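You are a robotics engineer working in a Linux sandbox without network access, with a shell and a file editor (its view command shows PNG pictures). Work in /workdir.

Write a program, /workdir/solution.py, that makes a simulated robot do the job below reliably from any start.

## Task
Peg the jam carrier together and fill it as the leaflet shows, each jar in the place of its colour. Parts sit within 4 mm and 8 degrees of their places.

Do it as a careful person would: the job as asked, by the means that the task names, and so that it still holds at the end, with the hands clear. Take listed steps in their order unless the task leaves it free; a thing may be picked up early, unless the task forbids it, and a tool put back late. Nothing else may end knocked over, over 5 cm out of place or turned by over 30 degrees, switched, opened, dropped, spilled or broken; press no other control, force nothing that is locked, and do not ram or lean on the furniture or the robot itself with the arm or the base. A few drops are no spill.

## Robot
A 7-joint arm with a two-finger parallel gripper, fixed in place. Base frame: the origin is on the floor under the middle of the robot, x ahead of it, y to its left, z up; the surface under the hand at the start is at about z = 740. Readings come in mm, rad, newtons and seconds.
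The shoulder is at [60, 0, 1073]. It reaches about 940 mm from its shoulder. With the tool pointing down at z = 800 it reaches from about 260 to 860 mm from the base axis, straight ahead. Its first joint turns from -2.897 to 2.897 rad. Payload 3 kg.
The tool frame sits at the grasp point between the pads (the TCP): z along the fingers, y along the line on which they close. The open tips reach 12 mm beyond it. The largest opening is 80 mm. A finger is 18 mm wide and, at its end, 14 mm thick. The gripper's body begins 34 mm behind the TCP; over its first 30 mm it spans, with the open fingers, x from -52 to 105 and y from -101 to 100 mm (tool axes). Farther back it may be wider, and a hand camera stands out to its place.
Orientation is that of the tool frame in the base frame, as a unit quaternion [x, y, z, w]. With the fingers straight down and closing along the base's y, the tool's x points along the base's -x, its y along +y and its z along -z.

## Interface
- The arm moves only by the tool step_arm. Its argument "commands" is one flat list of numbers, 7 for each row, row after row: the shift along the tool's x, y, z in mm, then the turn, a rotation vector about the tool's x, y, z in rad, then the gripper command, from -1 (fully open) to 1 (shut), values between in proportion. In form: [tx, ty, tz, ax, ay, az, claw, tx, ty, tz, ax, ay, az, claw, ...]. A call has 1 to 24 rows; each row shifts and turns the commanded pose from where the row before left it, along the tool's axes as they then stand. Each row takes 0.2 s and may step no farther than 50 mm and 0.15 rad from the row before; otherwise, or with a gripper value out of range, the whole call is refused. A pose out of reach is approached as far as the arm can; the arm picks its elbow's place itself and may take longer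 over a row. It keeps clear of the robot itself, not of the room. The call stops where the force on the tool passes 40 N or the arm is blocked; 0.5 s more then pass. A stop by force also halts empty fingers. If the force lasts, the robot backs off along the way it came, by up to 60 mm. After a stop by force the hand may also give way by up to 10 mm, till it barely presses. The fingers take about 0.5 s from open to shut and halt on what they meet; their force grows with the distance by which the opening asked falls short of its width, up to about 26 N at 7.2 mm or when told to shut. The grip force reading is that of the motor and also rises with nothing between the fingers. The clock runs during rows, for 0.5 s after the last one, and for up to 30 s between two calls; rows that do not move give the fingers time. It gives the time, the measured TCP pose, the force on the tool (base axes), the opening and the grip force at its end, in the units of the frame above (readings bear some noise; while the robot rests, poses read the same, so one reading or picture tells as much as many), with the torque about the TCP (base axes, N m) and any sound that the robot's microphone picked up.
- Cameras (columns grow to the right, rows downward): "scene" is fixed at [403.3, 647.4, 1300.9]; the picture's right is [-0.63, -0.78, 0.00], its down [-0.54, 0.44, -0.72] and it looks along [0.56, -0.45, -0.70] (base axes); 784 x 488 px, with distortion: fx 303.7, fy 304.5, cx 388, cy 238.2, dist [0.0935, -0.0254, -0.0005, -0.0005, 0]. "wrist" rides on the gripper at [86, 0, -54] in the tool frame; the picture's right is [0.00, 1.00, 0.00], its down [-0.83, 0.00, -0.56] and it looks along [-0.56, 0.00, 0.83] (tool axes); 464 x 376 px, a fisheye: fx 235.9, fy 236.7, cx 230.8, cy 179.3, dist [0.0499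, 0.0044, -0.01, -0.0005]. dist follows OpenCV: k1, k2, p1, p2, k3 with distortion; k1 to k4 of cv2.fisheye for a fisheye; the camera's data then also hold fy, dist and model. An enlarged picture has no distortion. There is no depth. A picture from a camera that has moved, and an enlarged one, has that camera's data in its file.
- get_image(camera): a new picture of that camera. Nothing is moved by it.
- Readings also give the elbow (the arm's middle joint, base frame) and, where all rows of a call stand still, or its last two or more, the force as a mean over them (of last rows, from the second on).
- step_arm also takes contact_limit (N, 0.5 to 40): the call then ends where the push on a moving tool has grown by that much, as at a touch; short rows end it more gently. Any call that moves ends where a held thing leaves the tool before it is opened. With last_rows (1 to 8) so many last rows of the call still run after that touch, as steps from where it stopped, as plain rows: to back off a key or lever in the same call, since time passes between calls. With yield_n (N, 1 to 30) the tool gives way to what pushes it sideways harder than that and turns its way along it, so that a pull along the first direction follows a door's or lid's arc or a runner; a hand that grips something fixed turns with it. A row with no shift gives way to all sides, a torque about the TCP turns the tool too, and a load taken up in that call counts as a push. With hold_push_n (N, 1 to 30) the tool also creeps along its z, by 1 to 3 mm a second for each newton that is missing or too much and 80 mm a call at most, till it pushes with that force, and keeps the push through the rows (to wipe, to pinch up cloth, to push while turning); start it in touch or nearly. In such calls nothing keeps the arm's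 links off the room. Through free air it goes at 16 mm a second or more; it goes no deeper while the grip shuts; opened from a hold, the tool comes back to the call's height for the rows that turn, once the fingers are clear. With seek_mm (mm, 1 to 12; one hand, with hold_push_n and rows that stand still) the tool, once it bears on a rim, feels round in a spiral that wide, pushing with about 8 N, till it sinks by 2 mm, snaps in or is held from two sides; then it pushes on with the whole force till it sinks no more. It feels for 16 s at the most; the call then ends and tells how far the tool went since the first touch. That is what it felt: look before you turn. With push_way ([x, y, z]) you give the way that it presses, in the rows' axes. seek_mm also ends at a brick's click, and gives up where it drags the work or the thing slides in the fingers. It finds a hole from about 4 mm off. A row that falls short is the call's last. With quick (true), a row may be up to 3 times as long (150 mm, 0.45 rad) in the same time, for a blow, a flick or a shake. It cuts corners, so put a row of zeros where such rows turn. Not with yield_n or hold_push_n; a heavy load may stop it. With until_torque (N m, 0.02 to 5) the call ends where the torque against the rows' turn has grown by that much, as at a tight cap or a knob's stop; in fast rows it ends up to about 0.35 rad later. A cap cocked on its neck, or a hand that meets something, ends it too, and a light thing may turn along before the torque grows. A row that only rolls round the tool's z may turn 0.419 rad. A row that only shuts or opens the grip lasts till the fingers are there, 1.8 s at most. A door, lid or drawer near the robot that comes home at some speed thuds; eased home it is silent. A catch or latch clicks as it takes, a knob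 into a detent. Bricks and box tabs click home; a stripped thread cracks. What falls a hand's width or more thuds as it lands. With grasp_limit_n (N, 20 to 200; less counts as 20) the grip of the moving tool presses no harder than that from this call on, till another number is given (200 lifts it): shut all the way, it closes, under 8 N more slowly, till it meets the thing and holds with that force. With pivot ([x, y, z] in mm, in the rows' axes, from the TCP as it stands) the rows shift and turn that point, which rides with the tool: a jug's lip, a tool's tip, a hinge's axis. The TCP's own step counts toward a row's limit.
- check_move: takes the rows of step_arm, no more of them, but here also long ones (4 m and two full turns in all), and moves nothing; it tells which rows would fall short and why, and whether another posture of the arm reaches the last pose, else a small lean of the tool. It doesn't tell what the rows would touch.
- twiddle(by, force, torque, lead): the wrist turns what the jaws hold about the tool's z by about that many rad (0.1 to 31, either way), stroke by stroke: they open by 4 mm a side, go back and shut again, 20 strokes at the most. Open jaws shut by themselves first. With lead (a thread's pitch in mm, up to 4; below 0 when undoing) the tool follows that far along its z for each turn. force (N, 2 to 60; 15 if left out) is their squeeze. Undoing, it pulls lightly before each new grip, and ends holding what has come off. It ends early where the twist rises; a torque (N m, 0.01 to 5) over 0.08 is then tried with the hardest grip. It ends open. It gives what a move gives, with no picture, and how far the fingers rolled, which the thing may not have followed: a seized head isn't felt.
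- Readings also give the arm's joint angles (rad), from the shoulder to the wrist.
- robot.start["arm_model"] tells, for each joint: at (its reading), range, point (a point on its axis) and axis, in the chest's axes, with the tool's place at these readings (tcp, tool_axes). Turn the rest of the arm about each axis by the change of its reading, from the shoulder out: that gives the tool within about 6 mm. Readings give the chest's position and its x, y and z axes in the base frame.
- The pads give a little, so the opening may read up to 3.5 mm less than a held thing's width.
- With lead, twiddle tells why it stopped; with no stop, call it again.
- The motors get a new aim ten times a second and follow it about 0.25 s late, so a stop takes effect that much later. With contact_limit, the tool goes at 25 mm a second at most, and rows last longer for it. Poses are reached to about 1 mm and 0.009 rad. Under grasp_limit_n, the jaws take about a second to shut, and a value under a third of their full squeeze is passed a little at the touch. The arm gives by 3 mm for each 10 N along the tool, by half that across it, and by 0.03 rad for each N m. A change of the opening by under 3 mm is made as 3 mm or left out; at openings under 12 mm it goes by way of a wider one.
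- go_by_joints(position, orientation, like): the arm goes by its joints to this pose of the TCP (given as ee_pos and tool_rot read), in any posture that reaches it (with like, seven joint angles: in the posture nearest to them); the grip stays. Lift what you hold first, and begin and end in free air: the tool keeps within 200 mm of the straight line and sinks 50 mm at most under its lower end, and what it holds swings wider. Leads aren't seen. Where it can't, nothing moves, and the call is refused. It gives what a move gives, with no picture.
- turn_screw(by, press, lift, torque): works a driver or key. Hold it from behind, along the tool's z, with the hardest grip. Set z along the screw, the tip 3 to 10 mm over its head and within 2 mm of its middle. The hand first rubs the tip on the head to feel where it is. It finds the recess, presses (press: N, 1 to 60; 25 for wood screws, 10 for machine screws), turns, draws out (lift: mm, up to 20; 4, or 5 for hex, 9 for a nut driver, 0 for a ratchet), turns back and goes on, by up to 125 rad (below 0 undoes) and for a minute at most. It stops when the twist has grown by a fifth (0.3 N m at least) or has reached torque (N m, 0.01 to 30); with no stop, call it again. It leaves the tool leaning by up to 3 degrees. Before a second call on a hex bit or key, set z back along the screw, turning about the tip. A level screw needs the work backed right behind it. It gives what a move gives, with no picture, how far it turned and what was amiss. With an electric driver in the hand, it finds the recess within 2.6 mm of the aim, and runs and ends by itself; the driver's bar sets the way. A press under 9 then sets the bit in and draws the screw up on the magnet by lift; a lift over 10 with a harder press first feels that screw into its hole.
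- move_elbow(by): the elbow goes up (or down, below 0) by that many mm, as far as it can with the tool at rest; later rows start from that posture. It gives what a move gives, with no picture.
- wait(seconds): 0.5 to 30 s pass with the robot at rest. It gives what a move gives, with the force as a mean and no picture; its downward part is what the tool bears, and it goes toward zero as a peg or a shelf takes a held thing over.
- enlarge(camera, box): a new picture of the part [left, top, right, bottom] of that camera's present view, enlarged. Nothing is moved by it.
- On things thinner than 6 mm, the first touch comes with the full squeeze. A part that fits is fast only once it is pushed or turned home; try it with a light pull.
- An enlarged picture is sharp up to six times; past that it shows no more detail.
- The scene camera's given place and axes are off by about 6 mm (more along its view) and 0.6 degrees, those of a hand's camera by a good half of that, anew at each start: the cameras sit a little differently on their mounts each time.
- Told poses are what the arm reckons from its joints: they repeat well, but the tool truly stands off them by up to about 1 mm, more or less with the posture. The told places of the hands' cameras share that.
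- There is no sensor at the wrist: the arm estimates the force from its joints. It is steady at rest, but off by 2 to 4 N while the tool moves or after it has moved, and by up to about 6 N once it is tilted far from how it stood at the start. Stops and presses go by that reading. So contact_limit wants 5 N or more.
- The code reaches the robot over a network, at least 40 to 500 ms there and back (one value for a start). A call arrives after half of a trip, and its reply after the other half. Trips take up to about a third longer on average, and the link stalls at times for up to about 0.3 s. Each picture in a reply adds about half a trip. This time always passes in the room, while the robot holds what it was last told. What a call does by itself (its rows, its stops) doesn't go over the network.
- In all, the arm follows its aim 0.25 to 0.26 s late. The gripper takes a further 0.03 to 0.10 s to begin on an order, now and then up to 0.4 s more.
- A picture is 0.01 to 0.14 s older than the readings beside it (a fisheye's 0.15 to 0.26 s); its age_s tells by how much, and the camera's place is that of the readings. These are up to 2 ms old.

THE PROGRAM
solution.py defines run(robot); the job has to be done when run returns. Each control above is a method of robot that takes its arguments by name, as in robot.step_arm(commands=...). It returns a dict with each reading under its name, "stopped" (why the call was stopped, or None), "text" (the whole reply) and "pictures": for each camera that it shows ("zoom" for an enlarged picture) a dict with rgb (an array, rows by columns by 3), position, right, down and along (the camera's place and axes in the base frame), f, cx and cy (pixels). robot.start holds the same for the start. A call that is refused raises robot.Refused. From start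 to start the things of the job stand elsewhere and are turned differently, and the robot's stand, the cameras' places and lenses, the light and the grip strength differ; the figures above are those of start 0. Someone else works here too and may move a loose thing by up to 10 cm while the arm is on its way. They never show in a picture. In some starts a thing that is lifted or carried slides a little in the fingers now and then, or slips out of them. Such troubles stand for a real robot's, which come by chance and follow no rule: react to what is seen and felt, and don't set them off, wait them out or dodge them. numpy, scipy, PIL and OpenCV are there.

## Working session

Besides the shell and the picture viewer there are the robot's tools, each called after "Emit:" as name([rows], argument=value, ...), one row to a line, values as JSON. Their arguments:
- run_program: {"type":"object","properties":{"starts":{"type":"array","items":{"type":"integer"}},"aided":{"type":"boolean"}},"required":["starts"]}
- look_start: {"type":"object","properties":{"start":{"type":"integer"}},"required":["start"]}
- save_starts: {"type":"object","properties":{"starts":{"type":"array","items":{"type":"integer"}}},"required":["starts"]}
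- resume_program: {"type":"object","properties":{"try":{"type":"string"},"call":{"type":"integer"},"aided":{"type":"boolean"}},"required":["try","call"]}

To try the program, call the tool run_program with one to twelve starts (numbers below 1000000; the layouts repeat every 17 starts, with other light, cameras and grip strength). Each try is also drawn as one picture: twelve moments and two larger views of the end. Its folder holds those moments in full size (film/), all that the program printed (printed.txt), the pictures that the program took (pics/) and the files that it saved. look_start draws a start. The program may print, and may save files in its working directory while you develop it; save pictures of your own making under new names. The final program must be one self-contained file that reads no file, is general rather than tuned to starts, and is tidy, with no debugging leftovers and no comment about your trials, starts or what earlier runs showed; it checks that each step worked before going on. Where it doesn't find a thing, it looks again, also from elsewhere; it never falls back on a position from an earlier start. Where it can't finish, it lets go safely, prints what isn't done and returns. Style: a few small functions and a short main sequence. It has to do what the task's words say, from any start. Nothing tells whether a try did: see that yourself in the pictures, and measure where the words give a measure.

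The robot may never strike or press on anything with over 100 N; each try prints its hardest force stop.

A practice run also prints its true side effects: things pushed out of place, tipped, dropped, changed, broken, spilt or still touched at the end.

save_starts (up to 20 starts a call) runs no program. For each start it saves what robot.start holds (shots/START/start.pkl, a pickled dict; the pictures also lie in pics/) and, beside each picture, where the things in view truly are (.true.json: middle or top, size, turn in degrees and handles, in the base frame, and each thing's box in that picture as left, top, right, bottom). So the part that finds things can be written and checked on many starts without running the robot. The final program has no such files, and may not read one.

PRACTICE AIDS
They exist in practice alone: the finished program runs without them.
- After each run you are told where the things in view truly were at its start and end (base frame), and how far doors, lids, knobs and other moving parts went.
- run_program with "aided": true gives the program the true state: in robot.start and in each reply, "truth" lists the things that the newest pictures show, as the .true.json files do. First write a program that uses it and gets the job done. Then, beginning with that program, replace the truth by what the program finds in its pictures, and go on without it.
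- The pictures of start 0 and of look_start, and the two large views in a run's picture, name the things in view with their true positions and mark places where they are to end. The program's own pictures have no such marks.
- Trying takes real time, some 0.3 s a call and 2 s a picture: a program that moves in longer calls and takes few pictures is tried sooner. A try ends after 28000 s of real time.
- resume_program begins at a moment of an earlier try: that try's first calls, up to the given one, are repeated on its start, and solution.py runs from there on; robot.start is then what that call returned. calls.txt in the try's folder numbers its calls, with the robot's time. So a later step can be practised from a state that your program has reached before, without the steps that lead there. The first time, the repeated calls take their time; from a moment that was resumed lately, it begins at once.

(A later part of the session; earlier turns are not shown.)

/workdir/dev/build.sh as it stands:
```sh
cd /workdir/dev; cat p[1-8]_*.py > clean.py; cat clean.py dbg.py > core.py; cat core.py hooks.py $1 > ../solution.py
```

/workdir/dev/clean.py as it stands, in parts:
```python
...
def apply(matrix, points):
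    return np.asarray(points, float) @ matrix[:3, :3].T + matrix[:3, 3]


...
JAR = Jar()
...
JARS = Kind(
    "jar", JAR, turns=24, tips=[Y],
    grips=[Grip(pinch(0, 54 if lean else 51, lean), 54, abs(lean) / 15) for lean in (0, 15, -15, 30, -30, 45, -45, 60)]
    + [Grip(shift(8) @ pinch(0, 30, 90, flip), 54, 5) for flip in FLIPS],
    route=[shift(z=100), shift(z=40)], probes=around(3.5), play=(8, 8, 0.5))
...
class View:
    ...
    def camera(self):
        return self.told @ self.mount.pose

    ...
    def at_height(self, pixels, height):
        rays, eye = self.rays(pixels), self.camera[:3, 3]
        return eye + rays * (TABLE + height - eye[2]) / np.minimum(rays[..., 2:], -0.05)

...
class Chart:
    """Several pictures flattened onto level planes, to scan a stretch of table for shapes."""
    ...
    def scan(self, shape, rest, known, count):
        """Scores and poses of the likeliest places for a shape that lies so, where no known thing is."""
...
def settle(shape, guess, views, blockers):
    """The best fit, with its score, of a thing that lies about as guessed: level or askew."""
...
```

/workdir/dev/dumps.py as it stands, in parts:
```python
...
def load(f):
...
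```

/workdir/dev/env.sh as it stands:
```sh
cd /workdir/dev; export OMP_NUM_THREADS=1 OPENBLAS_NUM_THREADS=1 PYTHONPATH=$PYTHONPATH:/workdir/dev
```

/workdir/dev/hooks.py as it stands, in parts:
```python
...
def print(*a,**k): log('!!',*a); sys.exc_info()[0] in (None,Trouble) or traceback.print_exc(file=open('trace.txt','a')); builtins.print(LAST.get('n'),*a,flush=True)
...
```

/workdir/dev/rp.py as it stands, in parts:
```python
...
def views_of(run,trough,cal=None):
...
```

```bash
cd /workdir/dev; cat p8_main.py; cat hooks.py
```

```text
# ---------------------------------------------------------------- taking and putting down

def withdraw(cell):
    """Opens the fingers and takes them straight up."""
    arm = cell.arm
    if cell.held:
        cell.held.pose, cell.held = arm.tool @ inv(cell.grip), None
    cell.trail = []
    arm.jaws(cell.pinch.opening)
    arm.go(shift(z=20) @ arm.aim, pace=6)
    arm.go(shift(z=HOVER - 20) @ arm.aim)


def grasp(cell, thing, grip):
    """Hovers over a thing, makes sure that it is still there, and grips it."""
    arm, cell.pinch, cell.latest = cell.arm, grip, thing
    arm.jaws(grip.opening)
    cell.travel(shift(z=HOVER) @ thing.pose @ grip.pose)
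    view = arm.picture(apply(thing.pose, thing.shape.corners), 20)
    place, score = fit(thing.shape, thing.pose, [view], cell.blockers(thing))
    if score < 0.5:
        raise Trouble(f"the {thing.kind.name} is not where it was")
    thing.pose = cell.origin = place
    arm.follow([shift(z=25) @ place @ grip.pose, place @ grip.pose], pace=10, contact_limit=8)
    arrived = norm((place @ grip.pose - arm.tool)[:3, 3]) < 3.5
    if not arrived or not 2 < arm.shut() < grip.width + 8:
        withdraw(cell)
        raise Trouble(f"the fingers missed the {thing.kind.name}")
    cell.held, cell.grip = thing, grip.pose


def pick(cell, thing, plan):
    thing.pose = plan.start
    remember(cell, thing)
    grasp(cell, thing, plan.grip)
    cell.arm.go(shift(z=20) @ cell.arm.aim, pace=6)
    cell.arm.go(shift(z=HOVER - 20) @ cell.arm.aim, pace=15)


def put_down(cell, place):
    """Stands the held thing on the table; a spot where that fails is shunned next time."""
    arm, thing = cell.arm, cell.held
    cell.shunned.append(place[:3, 3])
    cell.travel(shift(z=HOVER + 20) @ place @ cell.grip)
    watch_hand(cell, arm.picture(), lifting(place))
    arm.follow([shift(z=height) @ place @ cell.grip for height in (HOVER, 5)], pace=10, contact_limit=8)
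    if not cell.holds() or arm.tool[2, 3] > (place @ cell.grip)[2, 3] + 30:
        raise Trouble(f"the {thing.kind.name} did not come down")
    arm.follow([shift(z=-0.4) @ place @ cell.grip], pace=2, contact_limit=6)
    withdraw(cell)
    cell.shunned.pop()
    thing.pose = shift(z=-above_table(thing.shape, place[None])[0]) @ place


def topple(cell, handle):
    """Strokes a handle that lies on its edge over onto its face, with the shut fingers."""
    arm, face = cell.arm, on_table(*handle.middle[:2], bearing(handle.pose[:3, 0]))
    face = min((face @ end for end in ENDS), key=lambda end: norm(rotvec(inv(arm.aim) @ end @ DOWN)))
    arm.jaws(0)
    arm.lower(face @ shift(0, -26, 60) @ DOWN)
    arm.go(face @ shift(0, -26, 25) @ DOWN, face @ shift(0, -20, 25) @ DOWN, face @ shift(0, -2, 33) @ DOWN,
           face @ shift(0, -2, 40) @ DOWN, pace=4, contact_limit=10)
    arm.go(shift(z=HOVER) @ arm.aim)
    handle.pose = face @ shift(y=17)


def movable(cell, waiting=()):
    return [thing for thing in cell.things if thing.kind in LOOSE and thing not in waiting]


def lay_down(cell):
    """Puts the held thing on a free spot: in one of its rests or, failing that, as it hangs from the hand."""
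    thing, hanging = cell.held, DOWN @ inv(cell.pinch.pose)
    hanging = shift(z=max(14, -apply(hanging, thing.shape.corners)[:, 2].min())) @ hanging
    plan = plan_aside(cell, thing, [cell.pinch], [Option(0, None, [])], rests=[*thing.kind.rests, hanging])
    if not plan:
        raise Trouble(f"there is no room to put the {thing.kind.name} down")
    put_down(cell, plan.end)


def set_aside(cell, thing, waiting=(), onward=None):
    """Puts a thing on a free spot, or first does so with a thing that is in the way of that."""
    cell.shunned += [other.middle for other in (thing, *waiting) if waiting]
    loose = movable(cell, waiting)
    plan = plan_aside(cell, thing, thing.kind.grips, rate_taking(cell, thing, loose), onward)
    if not plan and (grips := makeshift_grips(thing)):
        takes = rate(cell, grips, [lifting(thing.pose)], cell.others(thing), loose)
        plan = plan_aside(cell, thing, grips, takes, onward)
    if not plan:
        raise Trouble(f"I find no way to take the {thing.kind.name}")
    if plan.in_way:
        return set_aside(cell, locate(cell, plan.in_way[0]), (*waiting, thing))
    pick(cell, thing, plan)
    put_down(cell, plan.end)
    if thing.kind is HANDLES and thing.pose[2, 2] < 0.5:
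        topple(cell, thing)


def fetch(cell, thing, paths):
    """Picks a thing up in a grip that suits one of the paths, and returns where that path ends."""
    kind = thing.kind
    for _ in range(8):
        locate(cell, thing)
        puts = rate(cell, kind.grips, paths, cell.others(thing), movable(cell))
        plan = cheapest(kind.grips, rate_taking(cell, thing, movable(cell)), puts)
        if min(put.cost for put in puts) == np.inf:
            raise Trouble(f"the hand cannot get to the place of the {kind.name}")
        if plan.cost == np.inf:
            set_aside(cell, thing, onward=puts)
        elif plan.in_way:
            set_aside(cell, locate(cell, plan.in_way[0]), (thing,))
        else:
            pick(cell, thing, plan)
            return plan.end
    raise Trouble(f"I cannot get at the {kind.name}")


# ---------------------------------------------------------------- fitting parts in

def advance(cell, target):
    """Brings the held part to a pose in the carrier's frame, correcting by sight; returns whether it got there."""
    arm, part = cell.arm, cell.held
    for limit in (10, 16, 24):
        before = cell.carrier.pose
        stopped = arm.follow([before @ target @ cell.grip @ inv(arm.tool) @ arm.aim], pace=5, contact_limit=limit)
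        watch(cell)
        if apart(TROUGH, cell.site.pose, cell.carrier.pose) > 50:
            withdraw(cell)
            raise Trouble(f"the carrier gives way to the {part.kind.name}")
        miss = apart(part.shape, part.pose, cell.carrier.pose @ target)
        shoved = norm((cell.carrier.pose - before)[:3, 3]) > 3.5
        if miss < 1.2 + part.shape.radius / 250 or (stopped or shoved) and miss > 6:
            break
    return miss < 2.2 + part.shape.radius / 100


def enter(cell, last, target):
    """One stage of the way in; where the part meets a rim, it feels round for the opening."""
    cell.trail.append(last)
    if advance(cell, target):
        return True
    for probe in cell.held.kind.probes:
        ways = [cell.carrier.pose @ way @ cell.grip for way in (last, last @ probe)]
        cell.arm.follow(ways, pace=5, contact_limit=20)
        if advance(cell, target @ probe):
            cell.grip = probe @ cell.grip
            return True
    return False


def back_out(cell):
    """Takes the held part back out of the carrier, the way it came; lets go of one that is stuck."""
    while cell.trail:
        if not advance(cell, cell.trail.pop()) and not cell.trail:
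            if gaps(cell.held.shape, cell.held.pose[None], [cell.carrier])[0, 0] < 2:
                withdraw(cell)
                raise Trouble(f"the {cell.latest.kind.name} is stuck")


def insert(cell, seat):
    """Takes the held part along its route into a seat; where it sticks, backs out and aims afresh."""
    kind = cell.held.kind
    route = [seat @ way for way in kind.route]
    cell.travel(cell.carrier.pose @ route[0] @ cell.grip)
    for _ in range(2):
        watch(cell, entering(kind, cell.carrier.pose @ seat))
        cell.site.pose = cell.carrier.pose
        cell.arm.lower(cell.carrier.pose @ route[0] @ cell.grip)
        if all(enter(cell, *stage) for stage in zip(route, route[1:])):
            return
        back_out(cell)
    raise Trouble(f"the {kind.name} did not go in")


def off_seat(cell, part, seat):
    return norm(part.middle - apply(cell.carrier.pose @ seat, part.shape.middle))


def release(cell, seat):
    """Lets go of a part and checks that it stays in its seat; if it has shifted, grips it again and eases it home."""
    part = cell.held
    for _ in range(3):
        withdraw(cell)
        view = watch(cell)
        part.pose, score = refit_seated(part.kind, cell.carrier.pose @ seat, [view], cell.blockers(part))
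        if score < SURE:
            part.pose = cell.carrier.pose @ seat
            locate(cell, part)
        if off_seat(cell, part, seat) < 2.8:
            return
        if score < SURE:
            break
        grasp(cell, part, cell.pinch)
        advance(cell, seat)
    raise Trouble(f"the {part.kind.name} does not stay in its place")


# ---------------------------------------------------------------- the job

ATTEMPTS, REPEATS = 12, 4


def make_room(cell):
    """Clears a site on which the arm can work at both ends of the trough, and puts the trough there."""
    cell.site = cell.site or choose_site(cell)
    while in_way := [thing for thing in movable(cell) if not thing.lost and obstructs(cell, thing)]:
        set_aside(cell, locate(cell, max(in_way, key=lambda thing: thing.shape.bounds[1, 2])))
    if apart(TROUGH, cell.carrier.pose, cell.site.pose) > 5:
        put_down(cell, fetch(cell, cell.carrier, [lifting(cell.site.pose)]))
        cell.site.pose = locate(cell, cell.carrier).pose


def install(cell, kind, colour, seats):
    """One step of the leaflet: fetches a part of a kind, the one last handled or else the handiest, and seats it."""
    carrier, seat = cell.carrier, seats[0]

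    def effort(thing):
        takes = rate_taking(cell, thing, movable(cell))
        return 99 * thing.lost + min(20, *(take.cost for take in takes)) + off_seat(cell, thing, seat) / 100

    if carrier.lost:
        locate(cell, carrier)
    if not (parts := [thing for thing in cell.all(kind) if thing.colour == colour]):
        for jar in cell.all(kind):
            locate(cell, jar)
        raise Trouble(f"I find no other {colour} jar")
    part = cell.latest if cell.latest in parts else min(parts, key=effort)
    cell.site.pose = start = carrier.pose
    if off_seat(cell, part, seat) > 45 or off_seat(cell, locate(cell, part), seat) > 3:
        seat = inv(start) @ fetch(cell, part, [entering(kind, start @ seat) for seat in seats])
        insert(cell, seat)
        release(cell, seat)
    cell.things.remove(part)
    cell.seated.append((kind, seat))
    carrier.shape = joined([(carrier.shape, pose()), (kind.shape, seat)])


def recover(cell):
    """After a mishap: puts down what the hand holds, or finds what has slipped out of it."""
    arm, thing = cell.arm, cell.held
    if thing and arm.jaws(0) <= 2:
        fall = (arm.tool @ inv(cell.grip) - cell.origin)[:2, 3]
        thing.pose, thing.lost, cell.held, cell.trail = shift(*fall) @ cell.origin, True, None, []
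        arm.follow([shift(z=HOVER) @ arm.aim], pace=5, contact_limit=15)
        refind(cell, thing)
    elif thing:
        back_out(cell)
        lay_down(cell)


def review(cell):
    """Looks again at the carrier and at the loose things near the hand, in case one is not where it was."""
    near = [thing for thing in movable(cell) if norm((thing.middle - cell.arm.tool[:3, 3])[:2]) < 300]
    for thing in [cell.carrier] + [thing for thing in near if not thing.lost]:
        with suppress(Trouble):
            locate(cell, thing)


def persist(cell, step, *arguments):
    """Does a step, and tries it again after a mishap, unless the same one keeps coming."""
    cell.shunned, troubles = [], []
    while True:
        try:
            recover(cell)
            if len(troubles) % 3 == 2:
                review(cell)
            return step(cell, *arguments)
        except (Trouble, cell.arm.robot.Refused) as trouble:
            troubles.append(str(trouble))
            if len(troubles) == ATTEMPTS or troubles.count(str(trouble)) == REPEATS:
                raise
            print(f"{trouble}; trying again")


def inspect(cell):
    """A last look from both ends and from the front; returns the names of parts that are not in their seats."""
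    carrier = cell.carrier
    views = look_around(cell, carrier.middle, 380, bearing(carrier.pose[:3, 0]) + rad([180, 0, 90]), (30, 20, 10),
                        apply(carrier.pose, carrier.shape.corners))
    if not views:
        raise Trouble("I cannot see the finished carrier")
    confirm(cell, carrier, views)
    parts, amiss = [(kind.shape, carrier.pose @ seat) for kind, seat in cell.seated], []
    for k, (kind, seat) in enumerate(cell.seated):
        blockers = [(TROUGH, carrier.pose)] + parts[:k] + parts[k + 1:]
        place, score = refit_seated(kind, carrier.pose @ seat, views, blockers)
        if score < LIKELY or off_seat(cell, Thing(kind, place), seat) > 4:
            amiss.append(kind.name)
    return amiss


def let_go(cell):
    """Puts a held thing down, on a free spot or else on what is under it, and lifts the hand clear."""
    arm = cell.arm
    with suppress(Trouble):
        if cell.holds():
            recover(cell)
    if cell.holds():
        height = above_table(cell.held.shape, (arm.aim @ inv(cell.grip))[None])[0]
        arm.follow([shift(z=-height) @ arm.aim], pace=5, contact_limit=6)
        arm.jaws(cell.pinch.opening)
    arm.follow([shift(z=max(0, TABLE + 300 - arm.aim[2, 3])) @ arm.aim], contact_limit=15)


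def run(robot):
    cell = Cell(robot)
    try:
        survey(cell)
        persist(cell, make_room)
        for step in STEPS:
            persist(cell, install, *step)
        amiss = inspect(cell)
        print("Not seen in its place: " + ", ".join(amiss) if amiss else "The carrier is pegged together and filled.")
    except Exception as trouble:
        left = [f"{colour} {kind.name}".strip() for kind, colour, _ in STEPS[len(cell.seated):]]
        print(f"{trouble}. Not done: {', '.join(left) or 'the last check'}.")
    let_go(cell)

# ---- DEV ONLY: logging
G=globals(); T0=time.time(); CELL=[None]; NC=[0]; KINDS={k.name:k for k in (TROUGHS,BOARDS,JARS,HANDLES,RACKS,BLOCKS,LEAFLETS,SHORTS,LONGS,PEGS)}
LAST={}
import builtins
def log(*a): builtins.print(*a,file=open('log.txt','a'))
def print(*a,**k): log('!!',*a); sys.exc_info()[0] in (None,Trouble) or traceback.print_exc(file=open('trace.txt','a')); builtins.print(LAST.get('n'),*a,flush=True)
def f1(a): return '['+' '.join('%.1f'%x for x in a)+']'
def hook(name,before=None,after=None):
    f=G[name]
    def g(*a,**k):
        s=before(*a,**k) if before else None
        r=f(*a,**k)
        if after: after(s,r,*a,**k)
        return r
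    G[name]=g
def _fit(s,r,shape,place,views,*a,**k): LAST['v']=views[0]; LAST['fit']=r[1]
hook('fit',None,_fit)
def _refit(s,r,*a,**k): LAST['s']=r[1]; LAST['p']=r[0]
hook('refit',None,_refit)
def _confirm(s,r,cell,thing,views,*a):
    if len(views)==1: log('  look',thing.kind.name,thing.colour,f1(rel(s,LAST['p'])),'%.2f'%LAST['s'],'#%d'%draw(views[0],[(thing.shape,LAST['p'])],'look'))
hook('confirm',lambda c,t,*a:t.pose,_confirm)
hook('pick',lambda c,t,p:log('PICK',t.kind.name,t.colour,'grip',[*(g is p.grip for g in t.kind.grips),True].index(True),'cost %.1f'%p.cost,'at',f1(t.middle[:2]),'call',NC[0]))
def _grasped(s,r,cell,t,g): log('  hover %.2f'%LAST['fit'],f1(rel(s,t.pose)[[0,1,5]]),'#%d'%draw(LAST['v'],[(t.shape,t.pose)],'hover'),'\n  width %.1f'%cell.arm.width)
hook('grasp',lambda c,t,g:t.pose,_grasped)
hook('review',lambda c:log('REVIEW'))
hook('put_down',lambda c,p:log(' PUT at',f1(p[:2,3])))
def _wh2(cell,v,free=None):
    dump(cell,v); r=_WH(cell,v,free)
    LAST['hand']='hand %s %.2f'%(f1(rel(cell.grip,cell.pinch.pose)),LAST['s'])
    if sys._getframe(1).f_code.co_name!='watch': log('  ',LAST['hand'],'#%d'%draw(v,[(cell.held.shape,LAST['p'])],'hand'))
    return r
def dump(cell,v,**extra):
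    pickle.dump(dict(**extra,view={k:x for k,x in v.__dict__.items() if k not in('tones','hand')},width=cell.arm.width,grip=cell.grip,pinch=cell.pinch and cell.pinch.pose,
        things=[(t.kind.name,t.pose,t.colour,t.lost) for t in cell.things],held=cell.things.index(cell.held) if cell.held else None,seated=list(LAST.get('seated',[])),truth=LAST.get('truth')),open('v%03d.pkl'%_n[0],'wb'))
_WH=watch_hand; watch_hand=_wh2
_W=watch
def watch(cell,*a):
    old=cell.carrier.pose; LAST['hand']=''
    try: v=_W(cell,*a)
    except Trouble: log('  carrier %.2f'%LAST['s'],'#%d'%draw(LAST['v'],[(cell.carrier.shape,old)],'bad')); raise
    h=cell.held; r=cell.arm.reading
    log('  ',LAST['hand'],'car',f1(rel(old,cell.carrier.pose)[[0,1,5]]),'%.2f'%LAST['s'],'at',f1(rel(cell.carrier.pose@LAST['seat'],h.pose)) if h else '','F',f1(r['wrist_force']),'#%d'%draw(v,[(cell.carrier.shape,cell.carrier.pose)]+([(h.shape,h.pose)] if h else []),'watch'))
    if LAST.get('truth'): log('      ',truth_line(cell))
    return v
hook('insert',lambda c,seat,*a:LAST.update(seat=seat))
hook('back_out',lambda c:log('  BACK',len(c.trail)))
def _rs(s,r,kind,home,views,bl):
    if len(views)==1: log('  seated',f1(rel(home,r[0])[:3]),'%.2f'%r[1],'#%d'%draw(views[0],[(kind.shape,r[0])],'seated'))
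    else: LAST.setdefault('insp',[]).append('%s(%.2f)'%(f1(rel(home,r[0])[:3]),r[1])); LAST['V']=views
hook('refit_seated',None,_rs)
def _lp(s,r,c,t,ch):
    v=ch.views[0]; n=draw(v,[(t.shape,p) for p in r[:3]],'likely')
    if v.changes is not None:
        cv2.imwrite('chg_%03d.jpg'%n,np.hstack([v.rgb[...,::-1],np.uint8(np.dstack([v.changes*255]*3))]))
        pickle.dump(dict(new=v.rgb,old=[o.rgb for o in c.before.views]),open('chg_%03d.pkl'%n,'wb'))
    log('  likely','chg' if v.changes is not None else len(ch.views),*[f1(apply(p,t.shape.middle)-TABLE*Z)+'u%.1f'%p[2,2] for p in r[:4]],'#%d'%n)
hook('likely_places',None,_lp)
def _settle(s,r,shape,g,views,bl): LAST['ex']=max(LAST.get('ex') or (r,views),(r,views),key=lambda e:e[0][1])
hook('settle',None,_settle)
def _ex(s,r,c,t,places):
    if LAST.get('ex'): (p,sc),views=LAST['ex']; log('  examine %.2f'%sc,f1(apply(p,t.shape.middle)),'u%.2f'%p[2,2],'#%d'%draw(views[0],[(t.shape,p)],'examine'),len(views),'call',NC[0])
hook('examine',lambda *a:LAST.update(ex=None),_ex)
hook('refind',lambda c,t:log('REFIND',t.kind.name),lambda s,r,c,t:log('  found',f1(t.middle),'u%.2f'%t.pose[2,2]))
hook('choose_site',None,lambda s,r,c:log('site',f1(rel(c.carrier.pose,r.pose))))
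hook('survey',None,lambda s,r,c:log('survey',c.sweeps,[t.kind.name[:3]+t.colour[:1]+'?'*t.lost for t in c.things[7:]],'mount',f1(rel(pose(),c.arm.mount.pose))))
_F=Arm.follow
def _follow(self,*a,**k):
    r=_F(self,*a,**k)
    if r: log('  stop:',r[:90],f1(self.reading['wrist_force']),'call',NC[0])
    return r
Arm.follow=_follow
def save(cell,tag):
    a=cell.arm; cur={k:v for k,v in a.__dict__.items() if k not in('robot','kinematics','reading','lens')}; cur['mount']=a.mount.pose
    pickle.dump(dict(arm=cur,things=[(t.kind.name,t.pose,t.colour,t.lost) for t in cell.things],site=cell.site.pose if cell.site else None,
        rest={k:v for k,v in cell.__dict__.items() if k in('facing','sweeps','outline')},seated=list(LAST.get('seated',[])),call=NC[0],n=tag,
        clock=a.reading['clock'],start=LAST['start0']),open(f'state{tag}.pkl','wb'))
def find_state(start):
    import glob
    best=None
    for f in sorted(glob.glob('/workdir/runs/*/state*.pkl')):
        d=pickle.load(open(f,'rb')); e=norm(d['arm']['aim'][:3,3]-start['ee_pos'])+abs(d.get('clock',start['clock']+.5)-start['clock'])
        if e<3 and (best is None or e<=best[0]+1e-6): best=(e,f,d)
    _,f,d=best; log('RESUME',f)
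    d.setdefault('n',int(f.split('state')[-1][:-4]))
    if 'start' not in d: d['start']=pickle.load(open('/workdir/shots/%s/start.pkl'%f.split('_start')[1].split('/')[0].split('_')[0],'rb'))
    return d
def _survey(cell):
    d=LAST.get('resume')
    if not d: return _S(cell)
    a=cell.arm; a.reading=LAST['now']
    for k,v in d['arm'].items():
        if k=='mount': a.mount.pose=v
        else: setattr(a,k,v)
    for n,p,c,l in d['things']:
        t=Thing(KINDS[n],p); t.colour,t.lost=c,l; cell.things.append(t)
    cell.carrier=cell.things[0]; cell.__dict__.update(d['rest'])
    if d['site'] is not None: cell.site=Thing(TROUGHS,d['site'],FINISHED)
    LAST['seated']=list(d['seated'])
    for n,seat in d['seated']: restore(cell,KINDS[n],seat)
def restore(cell,kind,seat): cell.seated.append((kind,seat)); cell.carrier.shape=joined([(cell.carrier.shape,pose()),(kind.shape,seat)])
_S=survey; survey=_survey
_P=persist
def persist(cell,step,*a):
    n=LAST['n']=LAST.get('n',-1)+1
    if LAST.get('resume') and n<LAST['resume']['n']: return
    if n>=LAST.get('stop',99): raise SystemExit
    save(cell,n); log('== STEP',n,a[0].name if a and isinstance(a[0],Kind) else step.__name__,'call',NC[0],'real %d'%(time.time()-T0),'clock %d'%cell.arm.reading['clock'])
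    r=_P(cell,step,*a)
    if a and isinstance(a[0],Kind): LAST.setdefault('seated',[]).append((a[0].name,cell.seated[-1][1]))
    return r
def truth_line(cell):
    T=LAST.get('truth') or []; tr=[t for t in T if t['name']=='carrier trough']
    if not tr: return ''
    P=on_table(*tr[0]['centre'][:2],rad(tr[0]['yaw'])); C=cell.carrier.pose
    if P[:3,0]@C[:3,0]<0: P=P@ENDS[1]
    out='TRUE car '+f1(rel(C,P)[[0,1,5]])+' t%d'%tr[0]['tilt']; P=pose(P[:3,3],C[:3,:3])
    for t in T:
        q=apply(inv(P),t['centre'])
        if t is not tr[0] and abs(q[0])<170 and abs(q[1])<70 and ('jar' not in t['name']):
            out+=' %s%s y%d t%d'%(t['name'][:3],f1(q),(t['yaw']-np.degrees(bearing(C[:3,0]))+45)%90-45,t['tilt']) if not(t['name'].endswith('divider') or t['name']=='peg' and q[2]<60) or LAST['n']<16 else ''
    return out
hook('inspect',None,lambda s,r,c:log('INSPECT',*LAST['insp'],'#',[draw(v,[],'end') for v in LAST['V']]))
class Counting:
    def __init__(s,r):
        s.r=r; s.start=r.start; s.Refused=r.Refused
        if r.start['clock']>0:
            d=LAST['resume']=find_state(r.start); LAST['now']=r.start; s.start=d['start']; s.start['pictures']['wrist']['rgb']=np.zeros((376,464,3),np.uint8); s.start['pictures']['scene']['rgb']=np.zeros((488,784,3),np.uint8); NC[0]=d['call']
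        LAST['start0']=dict(s.start,pictures={k:dict(v,rgb=None) for k,v in s.start['pictures'].items()})
    def __getattr__(s,n):
        f=getattr(s.r,n)
        def g(**k):
            if time.time()-T0>LAST.get('cap',6000): print('TIME CAP'); raise SystemExit
            r=f(**k); NC[0]+=1
            if n=='enlarge' and k['camera']=='wrist': LAST['truth']=r.get('truth')
            return r
        return g
_RUN=run
def run(robot):
    try: _RUN(Counting(robot))
    except SystemExit: pass
    except Exception as e: traceback.print_exc(file=open('trace.txt','w')); print('EXC',repr(e)[:150],[f.name for f in traceback.extract_tb(e.__traceback__)][-7:])
    print('END real %d'%(time.time()-T0),'calls',NC[0])
```

```bash
cd /workdir/dev; . ./env.sh; cat rp.py mp.py dbg.py; ls ../runs | tail -30; cat ../runs/034_start56/printed.txt; cat ../runs/034_start49/printed.txt; cat ../runs/034_start47/printed.txt; cat ../runs/034_start54/printed.txt
```

```text
# views of a clean run, from its pics
import core,glob,json
from core import *
def views_of(run,trough,cal=None):
    F=sorted(glob.glob(f'/workdir/runs/{run}/pics/*zoom.json'),key=lambda f:int(f.split('/')[-1].split('_')[0]))
    w=json.load(open(f'/workdir/runs/{run}/pics/000_wrist.json')); cam=pose((86,0,-54),np.column_stack([Y,(-.83,0,-.56),(-.56,0,.83)]))
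    st=pickle.load(open('/workdir/shots/0/start.pkl','rb')); cam=inv(tool_pose(st))@told_pose(st['pictures']['wrist'])
    mount=SimpleNamespace(pose=pose())
    def get(i,width=80):
        p=json.load(open(F[i])); p['rgb']=cv2.imread(F[i][:-4]+'png')[...,::-1].copy(); return View(p,told_pose(p)@inv(cam),width,mount)
    V=[get(i) for i in (cal or range(5,9))]; P=calibrate(mount,TROUGH,on_table(trough[0],trough[1],rad(trough[2])),V); P=calibrate(mount,TROUGH,P,V)
    print('cal',fit(TROUGH,P,V)[1],rel(pose(),mount.pose).round(1)); return get
def built(n): return joined([(TROUGH,pose())]+[(k.shape,s[0]) for k,_,s in STEPS[:n]])
np.set_printoptions(precision=1,suppress=True)
if __name__=='__main__':
    get=views_of('034_start49',(452,305,-48)); sh=built(12); C=on_table(450,306,rad(-48)); seat=shift(70,-35,24)
    for i,w in ((150,54),(151,54),(152,54),(153,67),(154,67),(155,67),(157,67),(160,67),(161,67)):
        v=get(i,w); c,s=refit_standing(sh,C,[v],[]); z={150:100,151:40}.get(i,0); home=c@seat@shift(z=z)
        g=search(JAR,[home@shift(z=k) for k in (-6,-3,0,3,6)],[v],slides(10,1),1,[(sh,c)])[0]; p,t=fit(JAR,g,[v],[(sh,c)],(5,5,3,1e-5,1e-5,1e-5))
        print(i,'car',rel(C,c)[[0,1,5]],round(s,2),'jar',rel(home,p)[:3],round(t,2),'tool',apply(inv(c@seat),v.tool[:3,3]),'axes',(c[:3,:3].T@v.tool[:3,1:3]).T.round(2).tolist())
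import sys,cv2,numpy as np,glob
run=sys.argv[1]; F=sorted(glob.glob(f'/workdir/runs/{run}/pics/*zoom.png'),key=lambda f:int(f.split('/')[-1].split('_')[0])); w=int(sys.argv[2]); cols=int(sys.argv[3])
idx=[i for a in sys.argv[4:] for i in (range(*map(int,a.split(':'))) if ':' in a else [int(a)])]
ims=[cv2.putText(cv2.resize(cv2.imread(F[i]),(w,w),interpolation=cv2.INTER_AREA),str(i%len(F)),(3,14),0,.5,(255,255,255),2) for i in idx]
ims+=[ims[0]*0]*(-len(ims)%cols); cv2.imwrite('/tmp/a.jpg',np.vstack([np.hstack(ims[i:i+cols]) for i in range(0,len(ims),cols)])); print(len(F))


# ---- DEV ONLY
import pickle, time, os, sys, traceback
np.set_printoptions(precision=1, suppress=True, linewidth=200)
_n=[0]
def draw(view, items, tag=''):
    im=cv2.resize(view.rgb,None,fx=1.5,fy=1.5,interpolation=cv2.INTER_CUBIC)
    for (shape,place),col in zip(items,[(0,255,0),(0,255,255),(255,0,255)]*9):
        for q in view.outline(shape,place,[i for i in items if i[1] is not place],1500)[1]:
            cv2.circle(im,(int((q[0]*1.5+.25)*4),int((q[1]*1.5+.25)*4)),3,col,-1,cv2.LINE_AA,2)
    cv2.putText(im,f'{_n[0]} {tag}',(4,18),0,.6,(255,255,255),2)
    cv2.imwrite(f'dbg_{_n[0]:03d}.jpg',im[...,::-1]); _n[0]+=1
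    return _n[0]-1
def rel(a,b):
    d=inv(a)@b; return np.r_[d[:3,3],np.degrees(rotvec(d))]
def truth_things(start):
    out=[]
    for t in start['truth']:
        n=t['name']; x,y,_=t['centre']; P=shift(x,y,t['foot_top_z'][0])@turn(Z*rad(t['yaw']))
        if n=='long divider': P=P@turn(Z*-np.pi/2); out.append(Thing(RACKS,shift(z=-5)@P@shift(x=-82)))
        out.append(Thing({'carrier trough':TROUGHS,'end board':BOARDS,'short divider':SHORTS,'long divider':LONGS,'handle bar':HANDLES,'peg':PEGS}.get(n,JARS),P))
    return out
class Fake:
    def __init__(s,i): s.start=pickle.load(open(f'/workdir/shots/{i}/start.pkl','rb'))
028_start25
028_start26
028_start28
029_start35
029_start36
029_start37
029_start38
029_start39
029_start40
029_start41
029_start42
029_start43
029_start44
029_start45
029_start46
030_start44
031_start44
032_start44
033_start44
034_start47
034_start48
034_start49
034_start50
034_start51
034_start52
034_start53
034_start54
034_start55
034_start56
tmp
the arm stopped: stopped in row 3: the held thing left the tool; the commanded pose is now the measured one; trying again
the long divider did not go in; trying again
the jar is not where it was; trying again
the arm stopped: stopped in row 4: the held thing left the tool; the commanded pose is now the measured one; trying again
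I cannot find the jar; trying again
I cannot find the jar; trying again
I cannot find the jar; trying again
I cannot find the jar. Not done: purple jar, orange jar, orange jar, handle, peg, peg.
the long divider did not go in; trying again
the fingers missed the jar; trying again
the fingers missed the jar; trying again
I find no way to take the jar; trying again
I find no way to take the jar; trying again
I find no way to take the jar; trying again
I find no way to take the jar. Not done: purple jar, orange jar, orange jar, handle, peg, peg.
the fingers missed the peg; trying again
I find no way to take the peg; trying again
I find no way to take the peg; trying again
I find no way to take the peg; trying again
I find no way to take the peg. Not done: peg, peg, peg, peg, short divider, short divider, long divider, red jar, red jar, purple jar, purple jar, orange jar, orange jar, handle, peg, peg.
the end board did not go in; trying again
the end board did not go in; trying again
the end board did not go in; trying again
the end board did not go in. Not done: end board, peg, peg, peg, peg, short divider, short divider, long divider, red jar, red jar, purple jar, purple jar, orange jar, orange jar, handle, peg, peg.
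```

```bash
cd /workdir/dev; . ./env.sh; ls ../runs/034_start56; ls ../runs/034_start56/pics | sed -n 430,460p; tail -5 ../runs/034_start56/calls.txt | cut -c1-200; cat t44.py | head -40
```

```text
calls.txt
film
film.png
pics
printed.txt
solution.py
704_zoom.png
707_zoom.json
707_zoom.png
710_zoom.json
710_zoom.png
713_zoom.json
713_zoom.png
720_zoom.json
720_zoom.png
728_zoom.json
728_zoom.png
730_zoom.json
730_zoom.png
731_zoom.json
731_zoom.png
735_zoom.json
735_zoom.png
745_zoom.json
745_zoom.png
749_zoom.json
749_zoom.png
752_zoom.json
752_zoom.png
755_zoom.json
755_zoom.png
759_zoom.json
759_zoom.png
762_zoom.json
762_zoom.png
766_zoom.json
766_zoom.png
1098 1902.7 s enlarge
1099 1905.7 s go_by_joints
1100 1907.0 s wait
1101 1907.2 s enlarge
1102 1911.5 s step_arm
from dumps import *
np.set_printoptions(precision=1,suppress=True)
for run,k in (('39',73),('41',68),('43',89),('43',101),('44',87)):
    d=load(f'/workdir/runs/029_start{run}/v{k:03d}.pkl'); sh=d.held.shape; p0=d.view.tool@inv(d.grip); bl=d.blockers(d.held)
    t=min(d.truth,key=lambda t:norm(t['centre']-apply(p0,sh.middle))); out=[run,k,'true',(t['centre']-apply(p0,sh.middle))@d.view.tool[:3,:3],t['tilt']]
    for sp in (FIRM,(1,.3,.3,.003,.003,.003),(1,.3,1,.003,.003,.003),SANK,(3,.4,3,.005,.01,.005),SLID):
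        p,s=fit(sh,p0,[d.view],bl,sp,d.view.tool); out+=['|%.2f'%s,rel(inv(d.view.tool)@p0@inv(d.view.tool)@d.view.tool,inv(d.view.tool)@p)[[1,2,3]]]
    print(*out)
```

```bash
cd /workdir/dev; . ./env.sh; sh build.sh >/dev/null 2>&1; cp clean.py ../solution.py; cat > t45.py <<'E'
from rp import *
get=views_of('034_start56',(527,265,-49))
V=[get(i,67) for i in (221,223,224,225,226)]
for v in V: print(v.at_height(v.centre,27), v.camera[:3,3], v.f)
ch=Chart([V[0]],V[0].at_height(V[0].centre,0),300)
for rest in JARS.rests:
    for m,p in ch.scan(JAR,rest,[],5):
        q,s=settle(JAR,p,[V[0]],[]); print(round(m,2),apply(p,JAR.middle),'u',p[2,2].round(1),'->',apply(q,JAR.middle),round(s,2))
E
python3 t45.py; python3 mp.py 034_start56 330 4 219:231
```

```text
cal 0.9231083 [-0.4  1.2 -2.4  0.2 -0.2 -0. ]
[954.6  28.  767. ] [789.1 -67.  980.6] 215.8
[943.3 116.4 767. ] [786.2  25.1 970.8] 869.8
[941. 115. 767.] [788.3 213.2 970.6] 884.8
[929.4  31.5 767. ] [763.6  96.3 995.9] 215.8
[970.   81.6 767. ] [783.5  65.1 976.5] 771.5
0.72 [823.5  -4.  772.9] u 1.0 -> [821.8  -4.3 772.9] 0.85
0.5 [967.5  68.  772.9] u 1.0 -> [969.7  65.9 772.9] 0.42
0.46 [939.5  40.  772.9] u 1.0 -> [939.9  43.1 772.9] 0.28
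0.35 [747.5 -44.  772.9] u 1.0 -> [741.1 -45.8 774.2] 0.29
0.35 [ 931.5 -204.   772.9] u 1.0 -> [ 935.9 -203.6  772.9] 0.12
0.67 [823.5   0.  767.1] u 0.0 -> [823.1   0.8 767.1] 0.3
0.55 [991.5  80.  767.1] u 0.0 -> [992.6  81.1 767.1] 0.57
0.53 [831.5 -56.  767.1] u 0.0 -> [831.6 -56.2 767.1] 0.28
0.52 [783.5 -80.  767.1] u 0.0 -> [776.2 -87.2 767.1] 0.74
0.48 [851.5 -44.  767.1] u 0.0 -> [848.5 -39.8 777.5] 0.42
288
```

View /tmp/a.jpg

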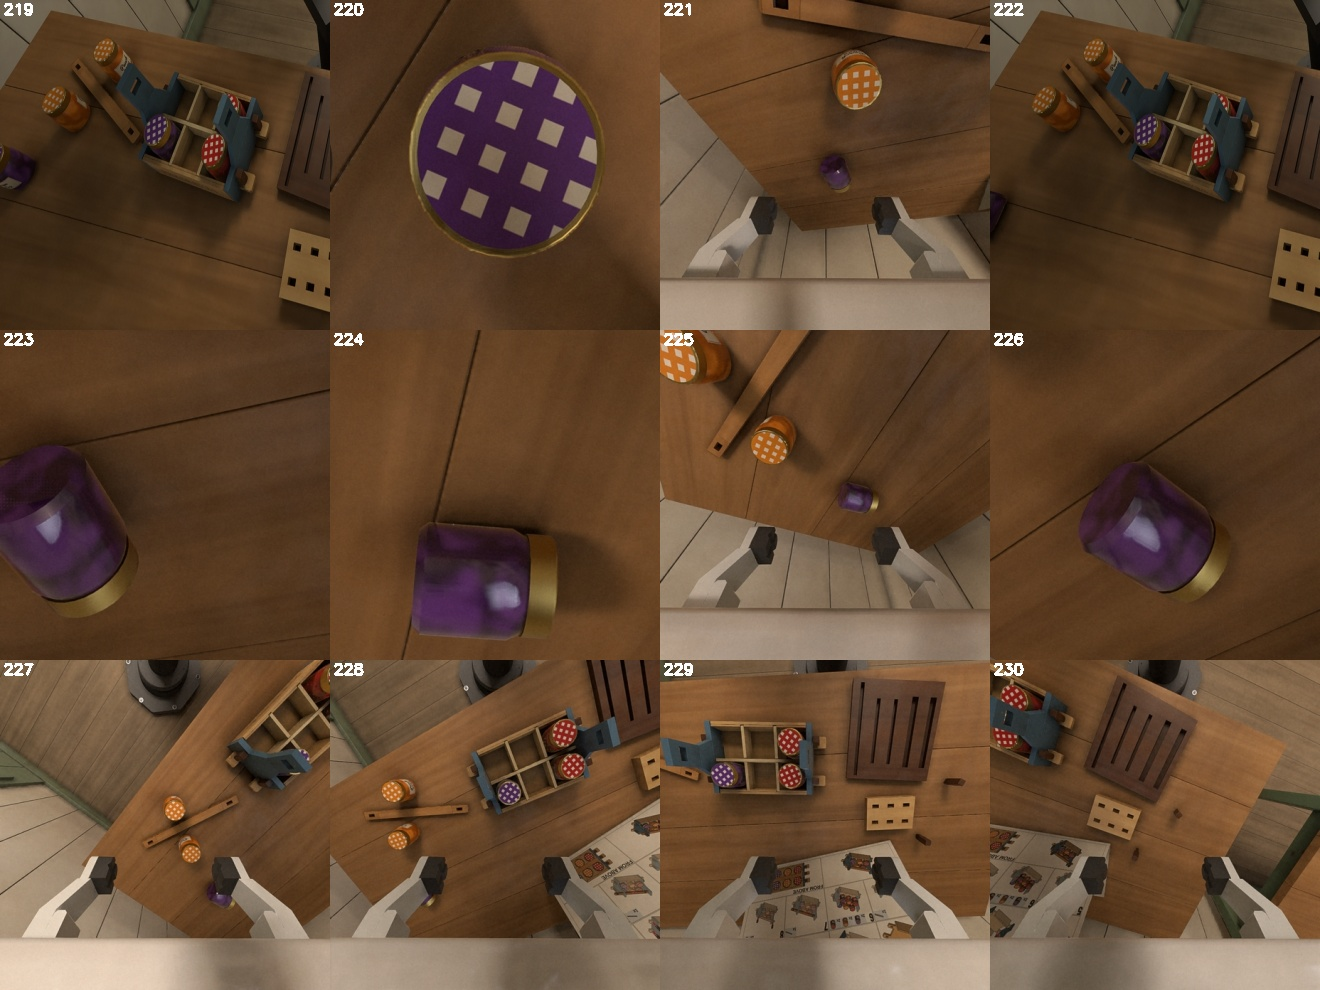

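```bash
cd /workdir/dev; . ./env.sh; ls ../runs/034_start47/pics/*zoom.png | sed 's/.*\///' | sort -n | awk '{printf "%d:%s ", NR-1, $0}' | sed 's/_zoom.png//g' | cut -c1-600; echo; sed -n 128,156p ../runs/034_start47/calls.txt | tr '\n' ';'; python3 mp.py 034_start47 440 3 30:36
```

```text
0:003 1:007 2:010 3:014 4:017 5:021 6:025 7:029 8:033 9:037 10:039 11:040 12:045 13:057 14:067 15:071 16:073 17:074 18:079 19:090 20:096 21:099 22:102 23:106 24:111 25:116 26:118 27:119 28:124 29:134 30:140 31:143 32:147 33:152 34:157 35:160 36:161 37:166 38:177 39:183 40:184 41:187 42:190 43:194 44:197 45:200 46:203 47:207 48:210 49:213 50:216 51:219 52:223 53:226 54:229 

128 226.0 s wait;129 226.4 s enlarge;130 232.1 s go_by_joints;131 233.7 s step_arm;132 234.9 s wait;133 235.2 s enlarge;134 266.5 s wait;135 266.8 s enlarge;136 267.1 s enlarge;137 268.4 s step_arm;138 271.7 s go_by_joints;139 274.9 s step_arm;140 276.1 s wait;141 276.4 s enlarge;142 279.7 s step_arm;143 280.8 s step_arm;144 281.7 s step_arm;145 282.9 s step_arm;146 284.4 s step_arm;147 285.6 s step_arm;148 287.1 s step_arm;149 288.5 s go_by_joints;150 289.7 s wait;151 289.9 s enlarge;152 291.4 s step_arm;153 294.1 s go_by_joints;154 295.1 s go_by_joints;155 296.3 s wait;156 296.6 s enlarge;55
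```

View /tmp/a.jpg

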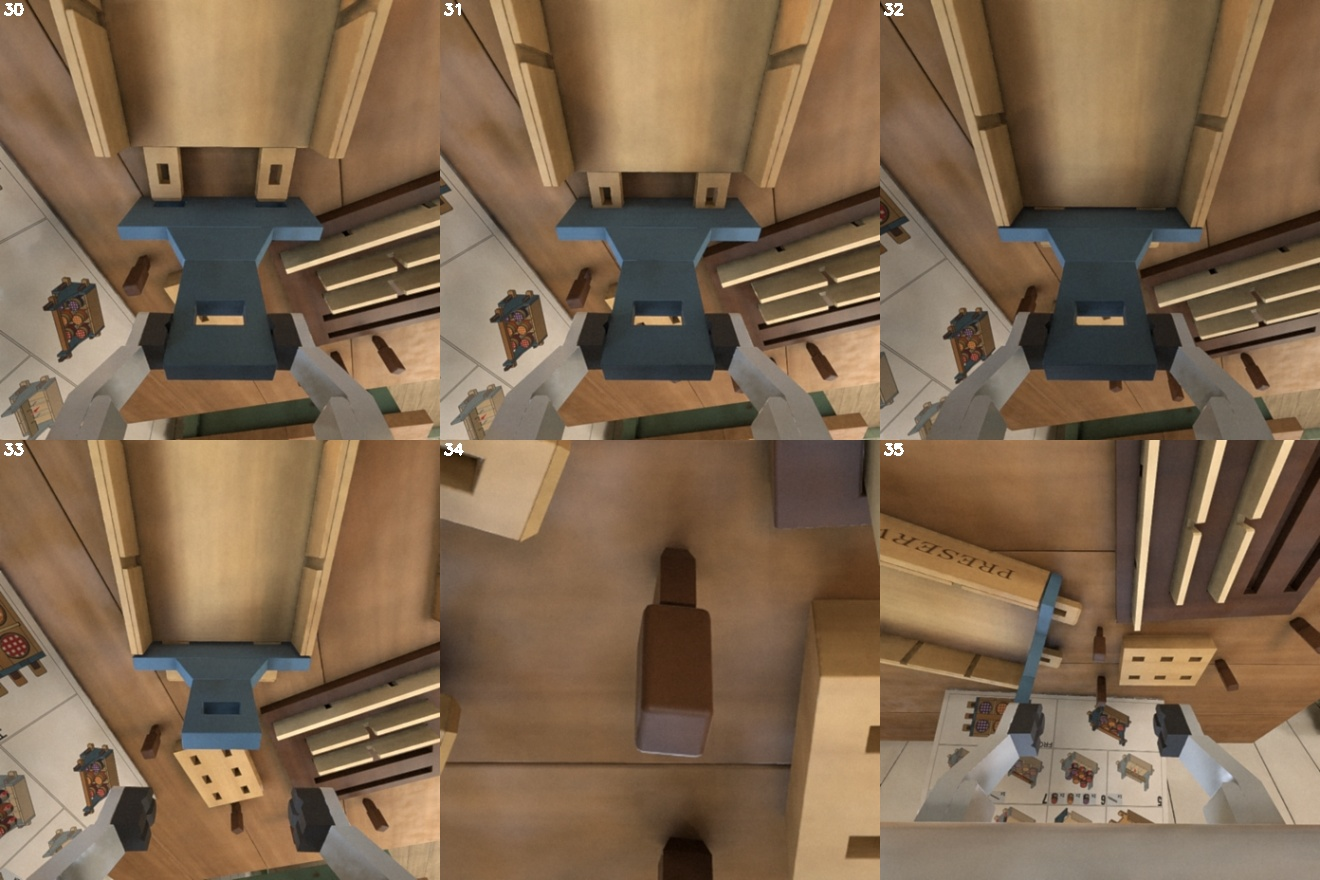

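```bash
cd /workdir/dev; . ./env.sh; cat > t46.py <<'E'
from rp import *
import pickle
d=pickle.load(open('surv13.pkl','rb'))
print(type(d), d.keys() if isinstance(d,dict) else len(d))
E
python3 t46.py; cat t15.py | head -50; python3 mp.py 034_start47 440 3 37:43
```

```text
<class 'tuple'> 2
import core
from data import *
K={k.name:k for k in (TROUGHS,BOARDS,JARS,HANDLES,RACKS,BLOCKS,LEAFLETS,SHORTS,LONGS,PEGS)}
def go(i):
    d=dataset(i); T=truth_things(d); cell=Cell(Fake(i)); L,cell.outline=pickle.load(open(f'surv{i}.pkl','rb')); log=[]; t0=time.time()
    for n,p,c,l in L:
        t=Thing(K[n],p); t.colour=c; t.lost=l; cell.things.append(t)
        if n=='peg' and not l and p[2,2]>.5: t.pose=min((u for u in T if u.kind is PEGS),key=lambda u:norm(u.middle-t.middle)).pose
    cell.carrier=cell.things[0]; cell.arm.aim=pose()
    def locate(c,t):
        if t.lost: t.pose=max((u for u in T if u.kind is PEGS),key=lambda u:min(norm(u.middle[:2]-p[:2,3]) for n,p,_,l in L if not l)).pose; t.lost=False
        return t
    def pick(c,t,plan): c.held=t; c.pinch=plan.grip; c.grip=plan.grip.pose; log.append('%s%d:%.1f'%(t.kind.name[:2],[*(g is plan.grip for g in t.kind.grips),True].index(True),plan.cost))
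    def put(c,p): log[-1]+='>(%d,%d°)'%(norm(p[:2,3]-c.held.pose[:2,3]),np.degrees(norm(rotvec(inv(p)@c.held.pose))))*1; c.held.pose=p; c.held=None
    def withdraw(c): c.held=None
    core.locate,core.pick,core.put_down,core.insert,core.release=locate,pick,put,lambda c,s:0,lambda c,s:withdraw(c)
    try:
        make_room(cell); log.append('|')
        for s in STEPS: install(cell,*s)
    except Trouble as t:
        log.append('FAIL '+str(t)); pickle.dump(([(t.kind.name,t.pose,t.colour,t.lost,t.shape) for t in cell.things],cell.outline,cell.site.pose if cell.site else None),open(f'/tmp/fail{i}.pkl','wb'))
    print(i,*log,round(time.time()-t0),flush=True)
for i in map(int,sys.argv[1:]): go(i)
55
```

View /tmp/a.jpg

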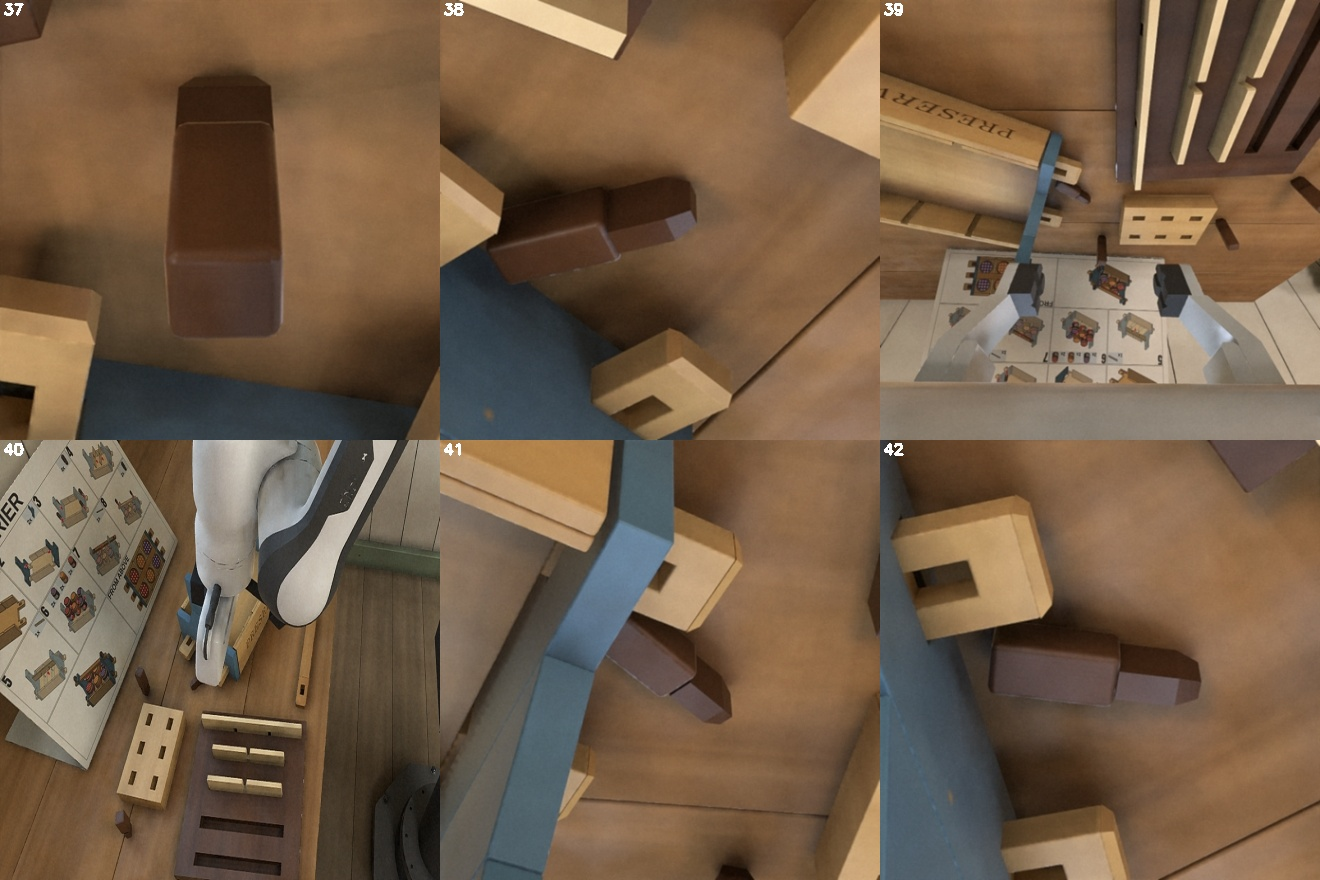

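```bash
cd /workdir/dev; . ./env.sh; cat > /workdir/solution.py <<'E'
import numpy as np
from scipy.spatial.transform import Rotation
def run(robot):
    r=robot.start
    print(r['ee_pos'],np.round(Rotation.from_quat(r['tool_rot']).as_matrix().T,2).tolist(),r['grip_width'],r['wrist_force'],r['stopped'])
    p=robot.get_image(camera='wrist')
    for t in p['truth']:
        if t['name']=='peg' or 'trough' in t['name']: print(t['name'],t['centre'],t['yaw'],t.get('tilt'))
    robot.enlarge(camera='wrist',box=[150,120,310,280])
E
```

```text
(no output)
```

Emit:
resume_program(try="034_start47", call=142, aided=true)

```text
start 47: the program ran to its end; ended at 280 s after 2 calls; force stops 0; side effects: none; picture: runs/035_start47/film.png
truly, at the start (base frame, mm): carrier trough middle [677.0, -53.0, 770.0], turned 15.0 degrees; end board middle [558.0, 305.0, 826.0], turned -86.0 degrees; short divider middle [565.0, 220.0, 763.0], turned -86.0 degrees; end board middle [561.0, 263.0, 826.0], turned -86.0 degrees; short divider middle [567.0, 180.0, 763.0], turned -86.0 degrees; long divider middle [570.0, 140.0, 763.0], turned 4.0 degrees; handle bar middle [475.0, -61.0, 746.0], turned -92.0 degrees; peg middle [628.0, 388.0, 766.0], turned 9.0 degrees; peg middle [564.0, 364.0, 766.0], turned 143.0 degrees; peg middle [705.0, 104.0, 766.0], turned 173.0 degrees; peg middle [817.0, 109.0, 766.0], turned -101.0 degrees; peg middle [687.0, 361.0, 766.0], turned -39.0 degrees; peg middle [770.0, 296.0, 766.0], turned -67.0 degrees; strawberry jam jar middle [519.0, -324.0, 773.0], turned -21.0 degrees; strawberry jam jar middle [696.0, -572.0, 773.0], turned 55.0 degrees; peach jam jar middle [675.0, -372.0, 773.0], turned 60.0 degrees
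truly, at the end (base frame, mm): carrier trough middle [657.0, -72.0, 770.0], turned 69.0 degrees; end board middle [697.0, 30.0, 821.0], turned -111.0 degrees; short divider middle [565.0, 220.0, 763.0], turned -86.0 degrees; end board middle [618.0, -173.0, 821.0], turned 69.0 degrees; short divider middle [567.0, 180.0, 763.0], turned -86.0 degrees; long divider middle [570.0, 140.0, 763.0], turned 4.0 degrees; handle bar middle [475.0, -61.0, 746.0], turned -92.0 degrees; peg middle [628.0, 388.0, 766.0], turned 9.0 degrees; peg middle [564.0, 364.0, 766.0], turned 143.0 degrees; peg middle [705.0, 104.0, 766.0], turned 173.0 degrees; peg middle [817.0, 109.0, 766.0], turned -101.0 degrees; peg middle [687.0, 361.0, 766.0], turned -39.0 degrees; peg middle [770.0, 296.0, 766.0], turned -67.0 degrees; strawberry jam jar middle [519.0, -324.0, 773.0], turned -21.0 degrees; grape jam jar middle [806.0, -376.0, 773.0], turned -40.0 degrees; peg block middle [760.0, 200.0, 753.0], turned -90.0 degrees
[705.7, 106.6, 779.1] [[0.14, 0.99, 0.0], [0.99, -0.14, 0.0], [0.0, 0.0, -1.0]] 27.9 [0.6, -1.0, -1.5] None
carrier trough [657.0, -72.0, 770.0] 69.0 0
peg [628.0, 388.0, 766.0] 9.0 0
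peg [564.0, 364.0, 766.0] 143.0 0
peg [705.0, 104.0, 766.0] 173.0 0
peg [817.0, 109.0, 766.0] -101.0 0
peg [687.0, 361.0, 766.0] -39.0 0
peg [770.0, 296.0, 766.0] -67.0 0
```

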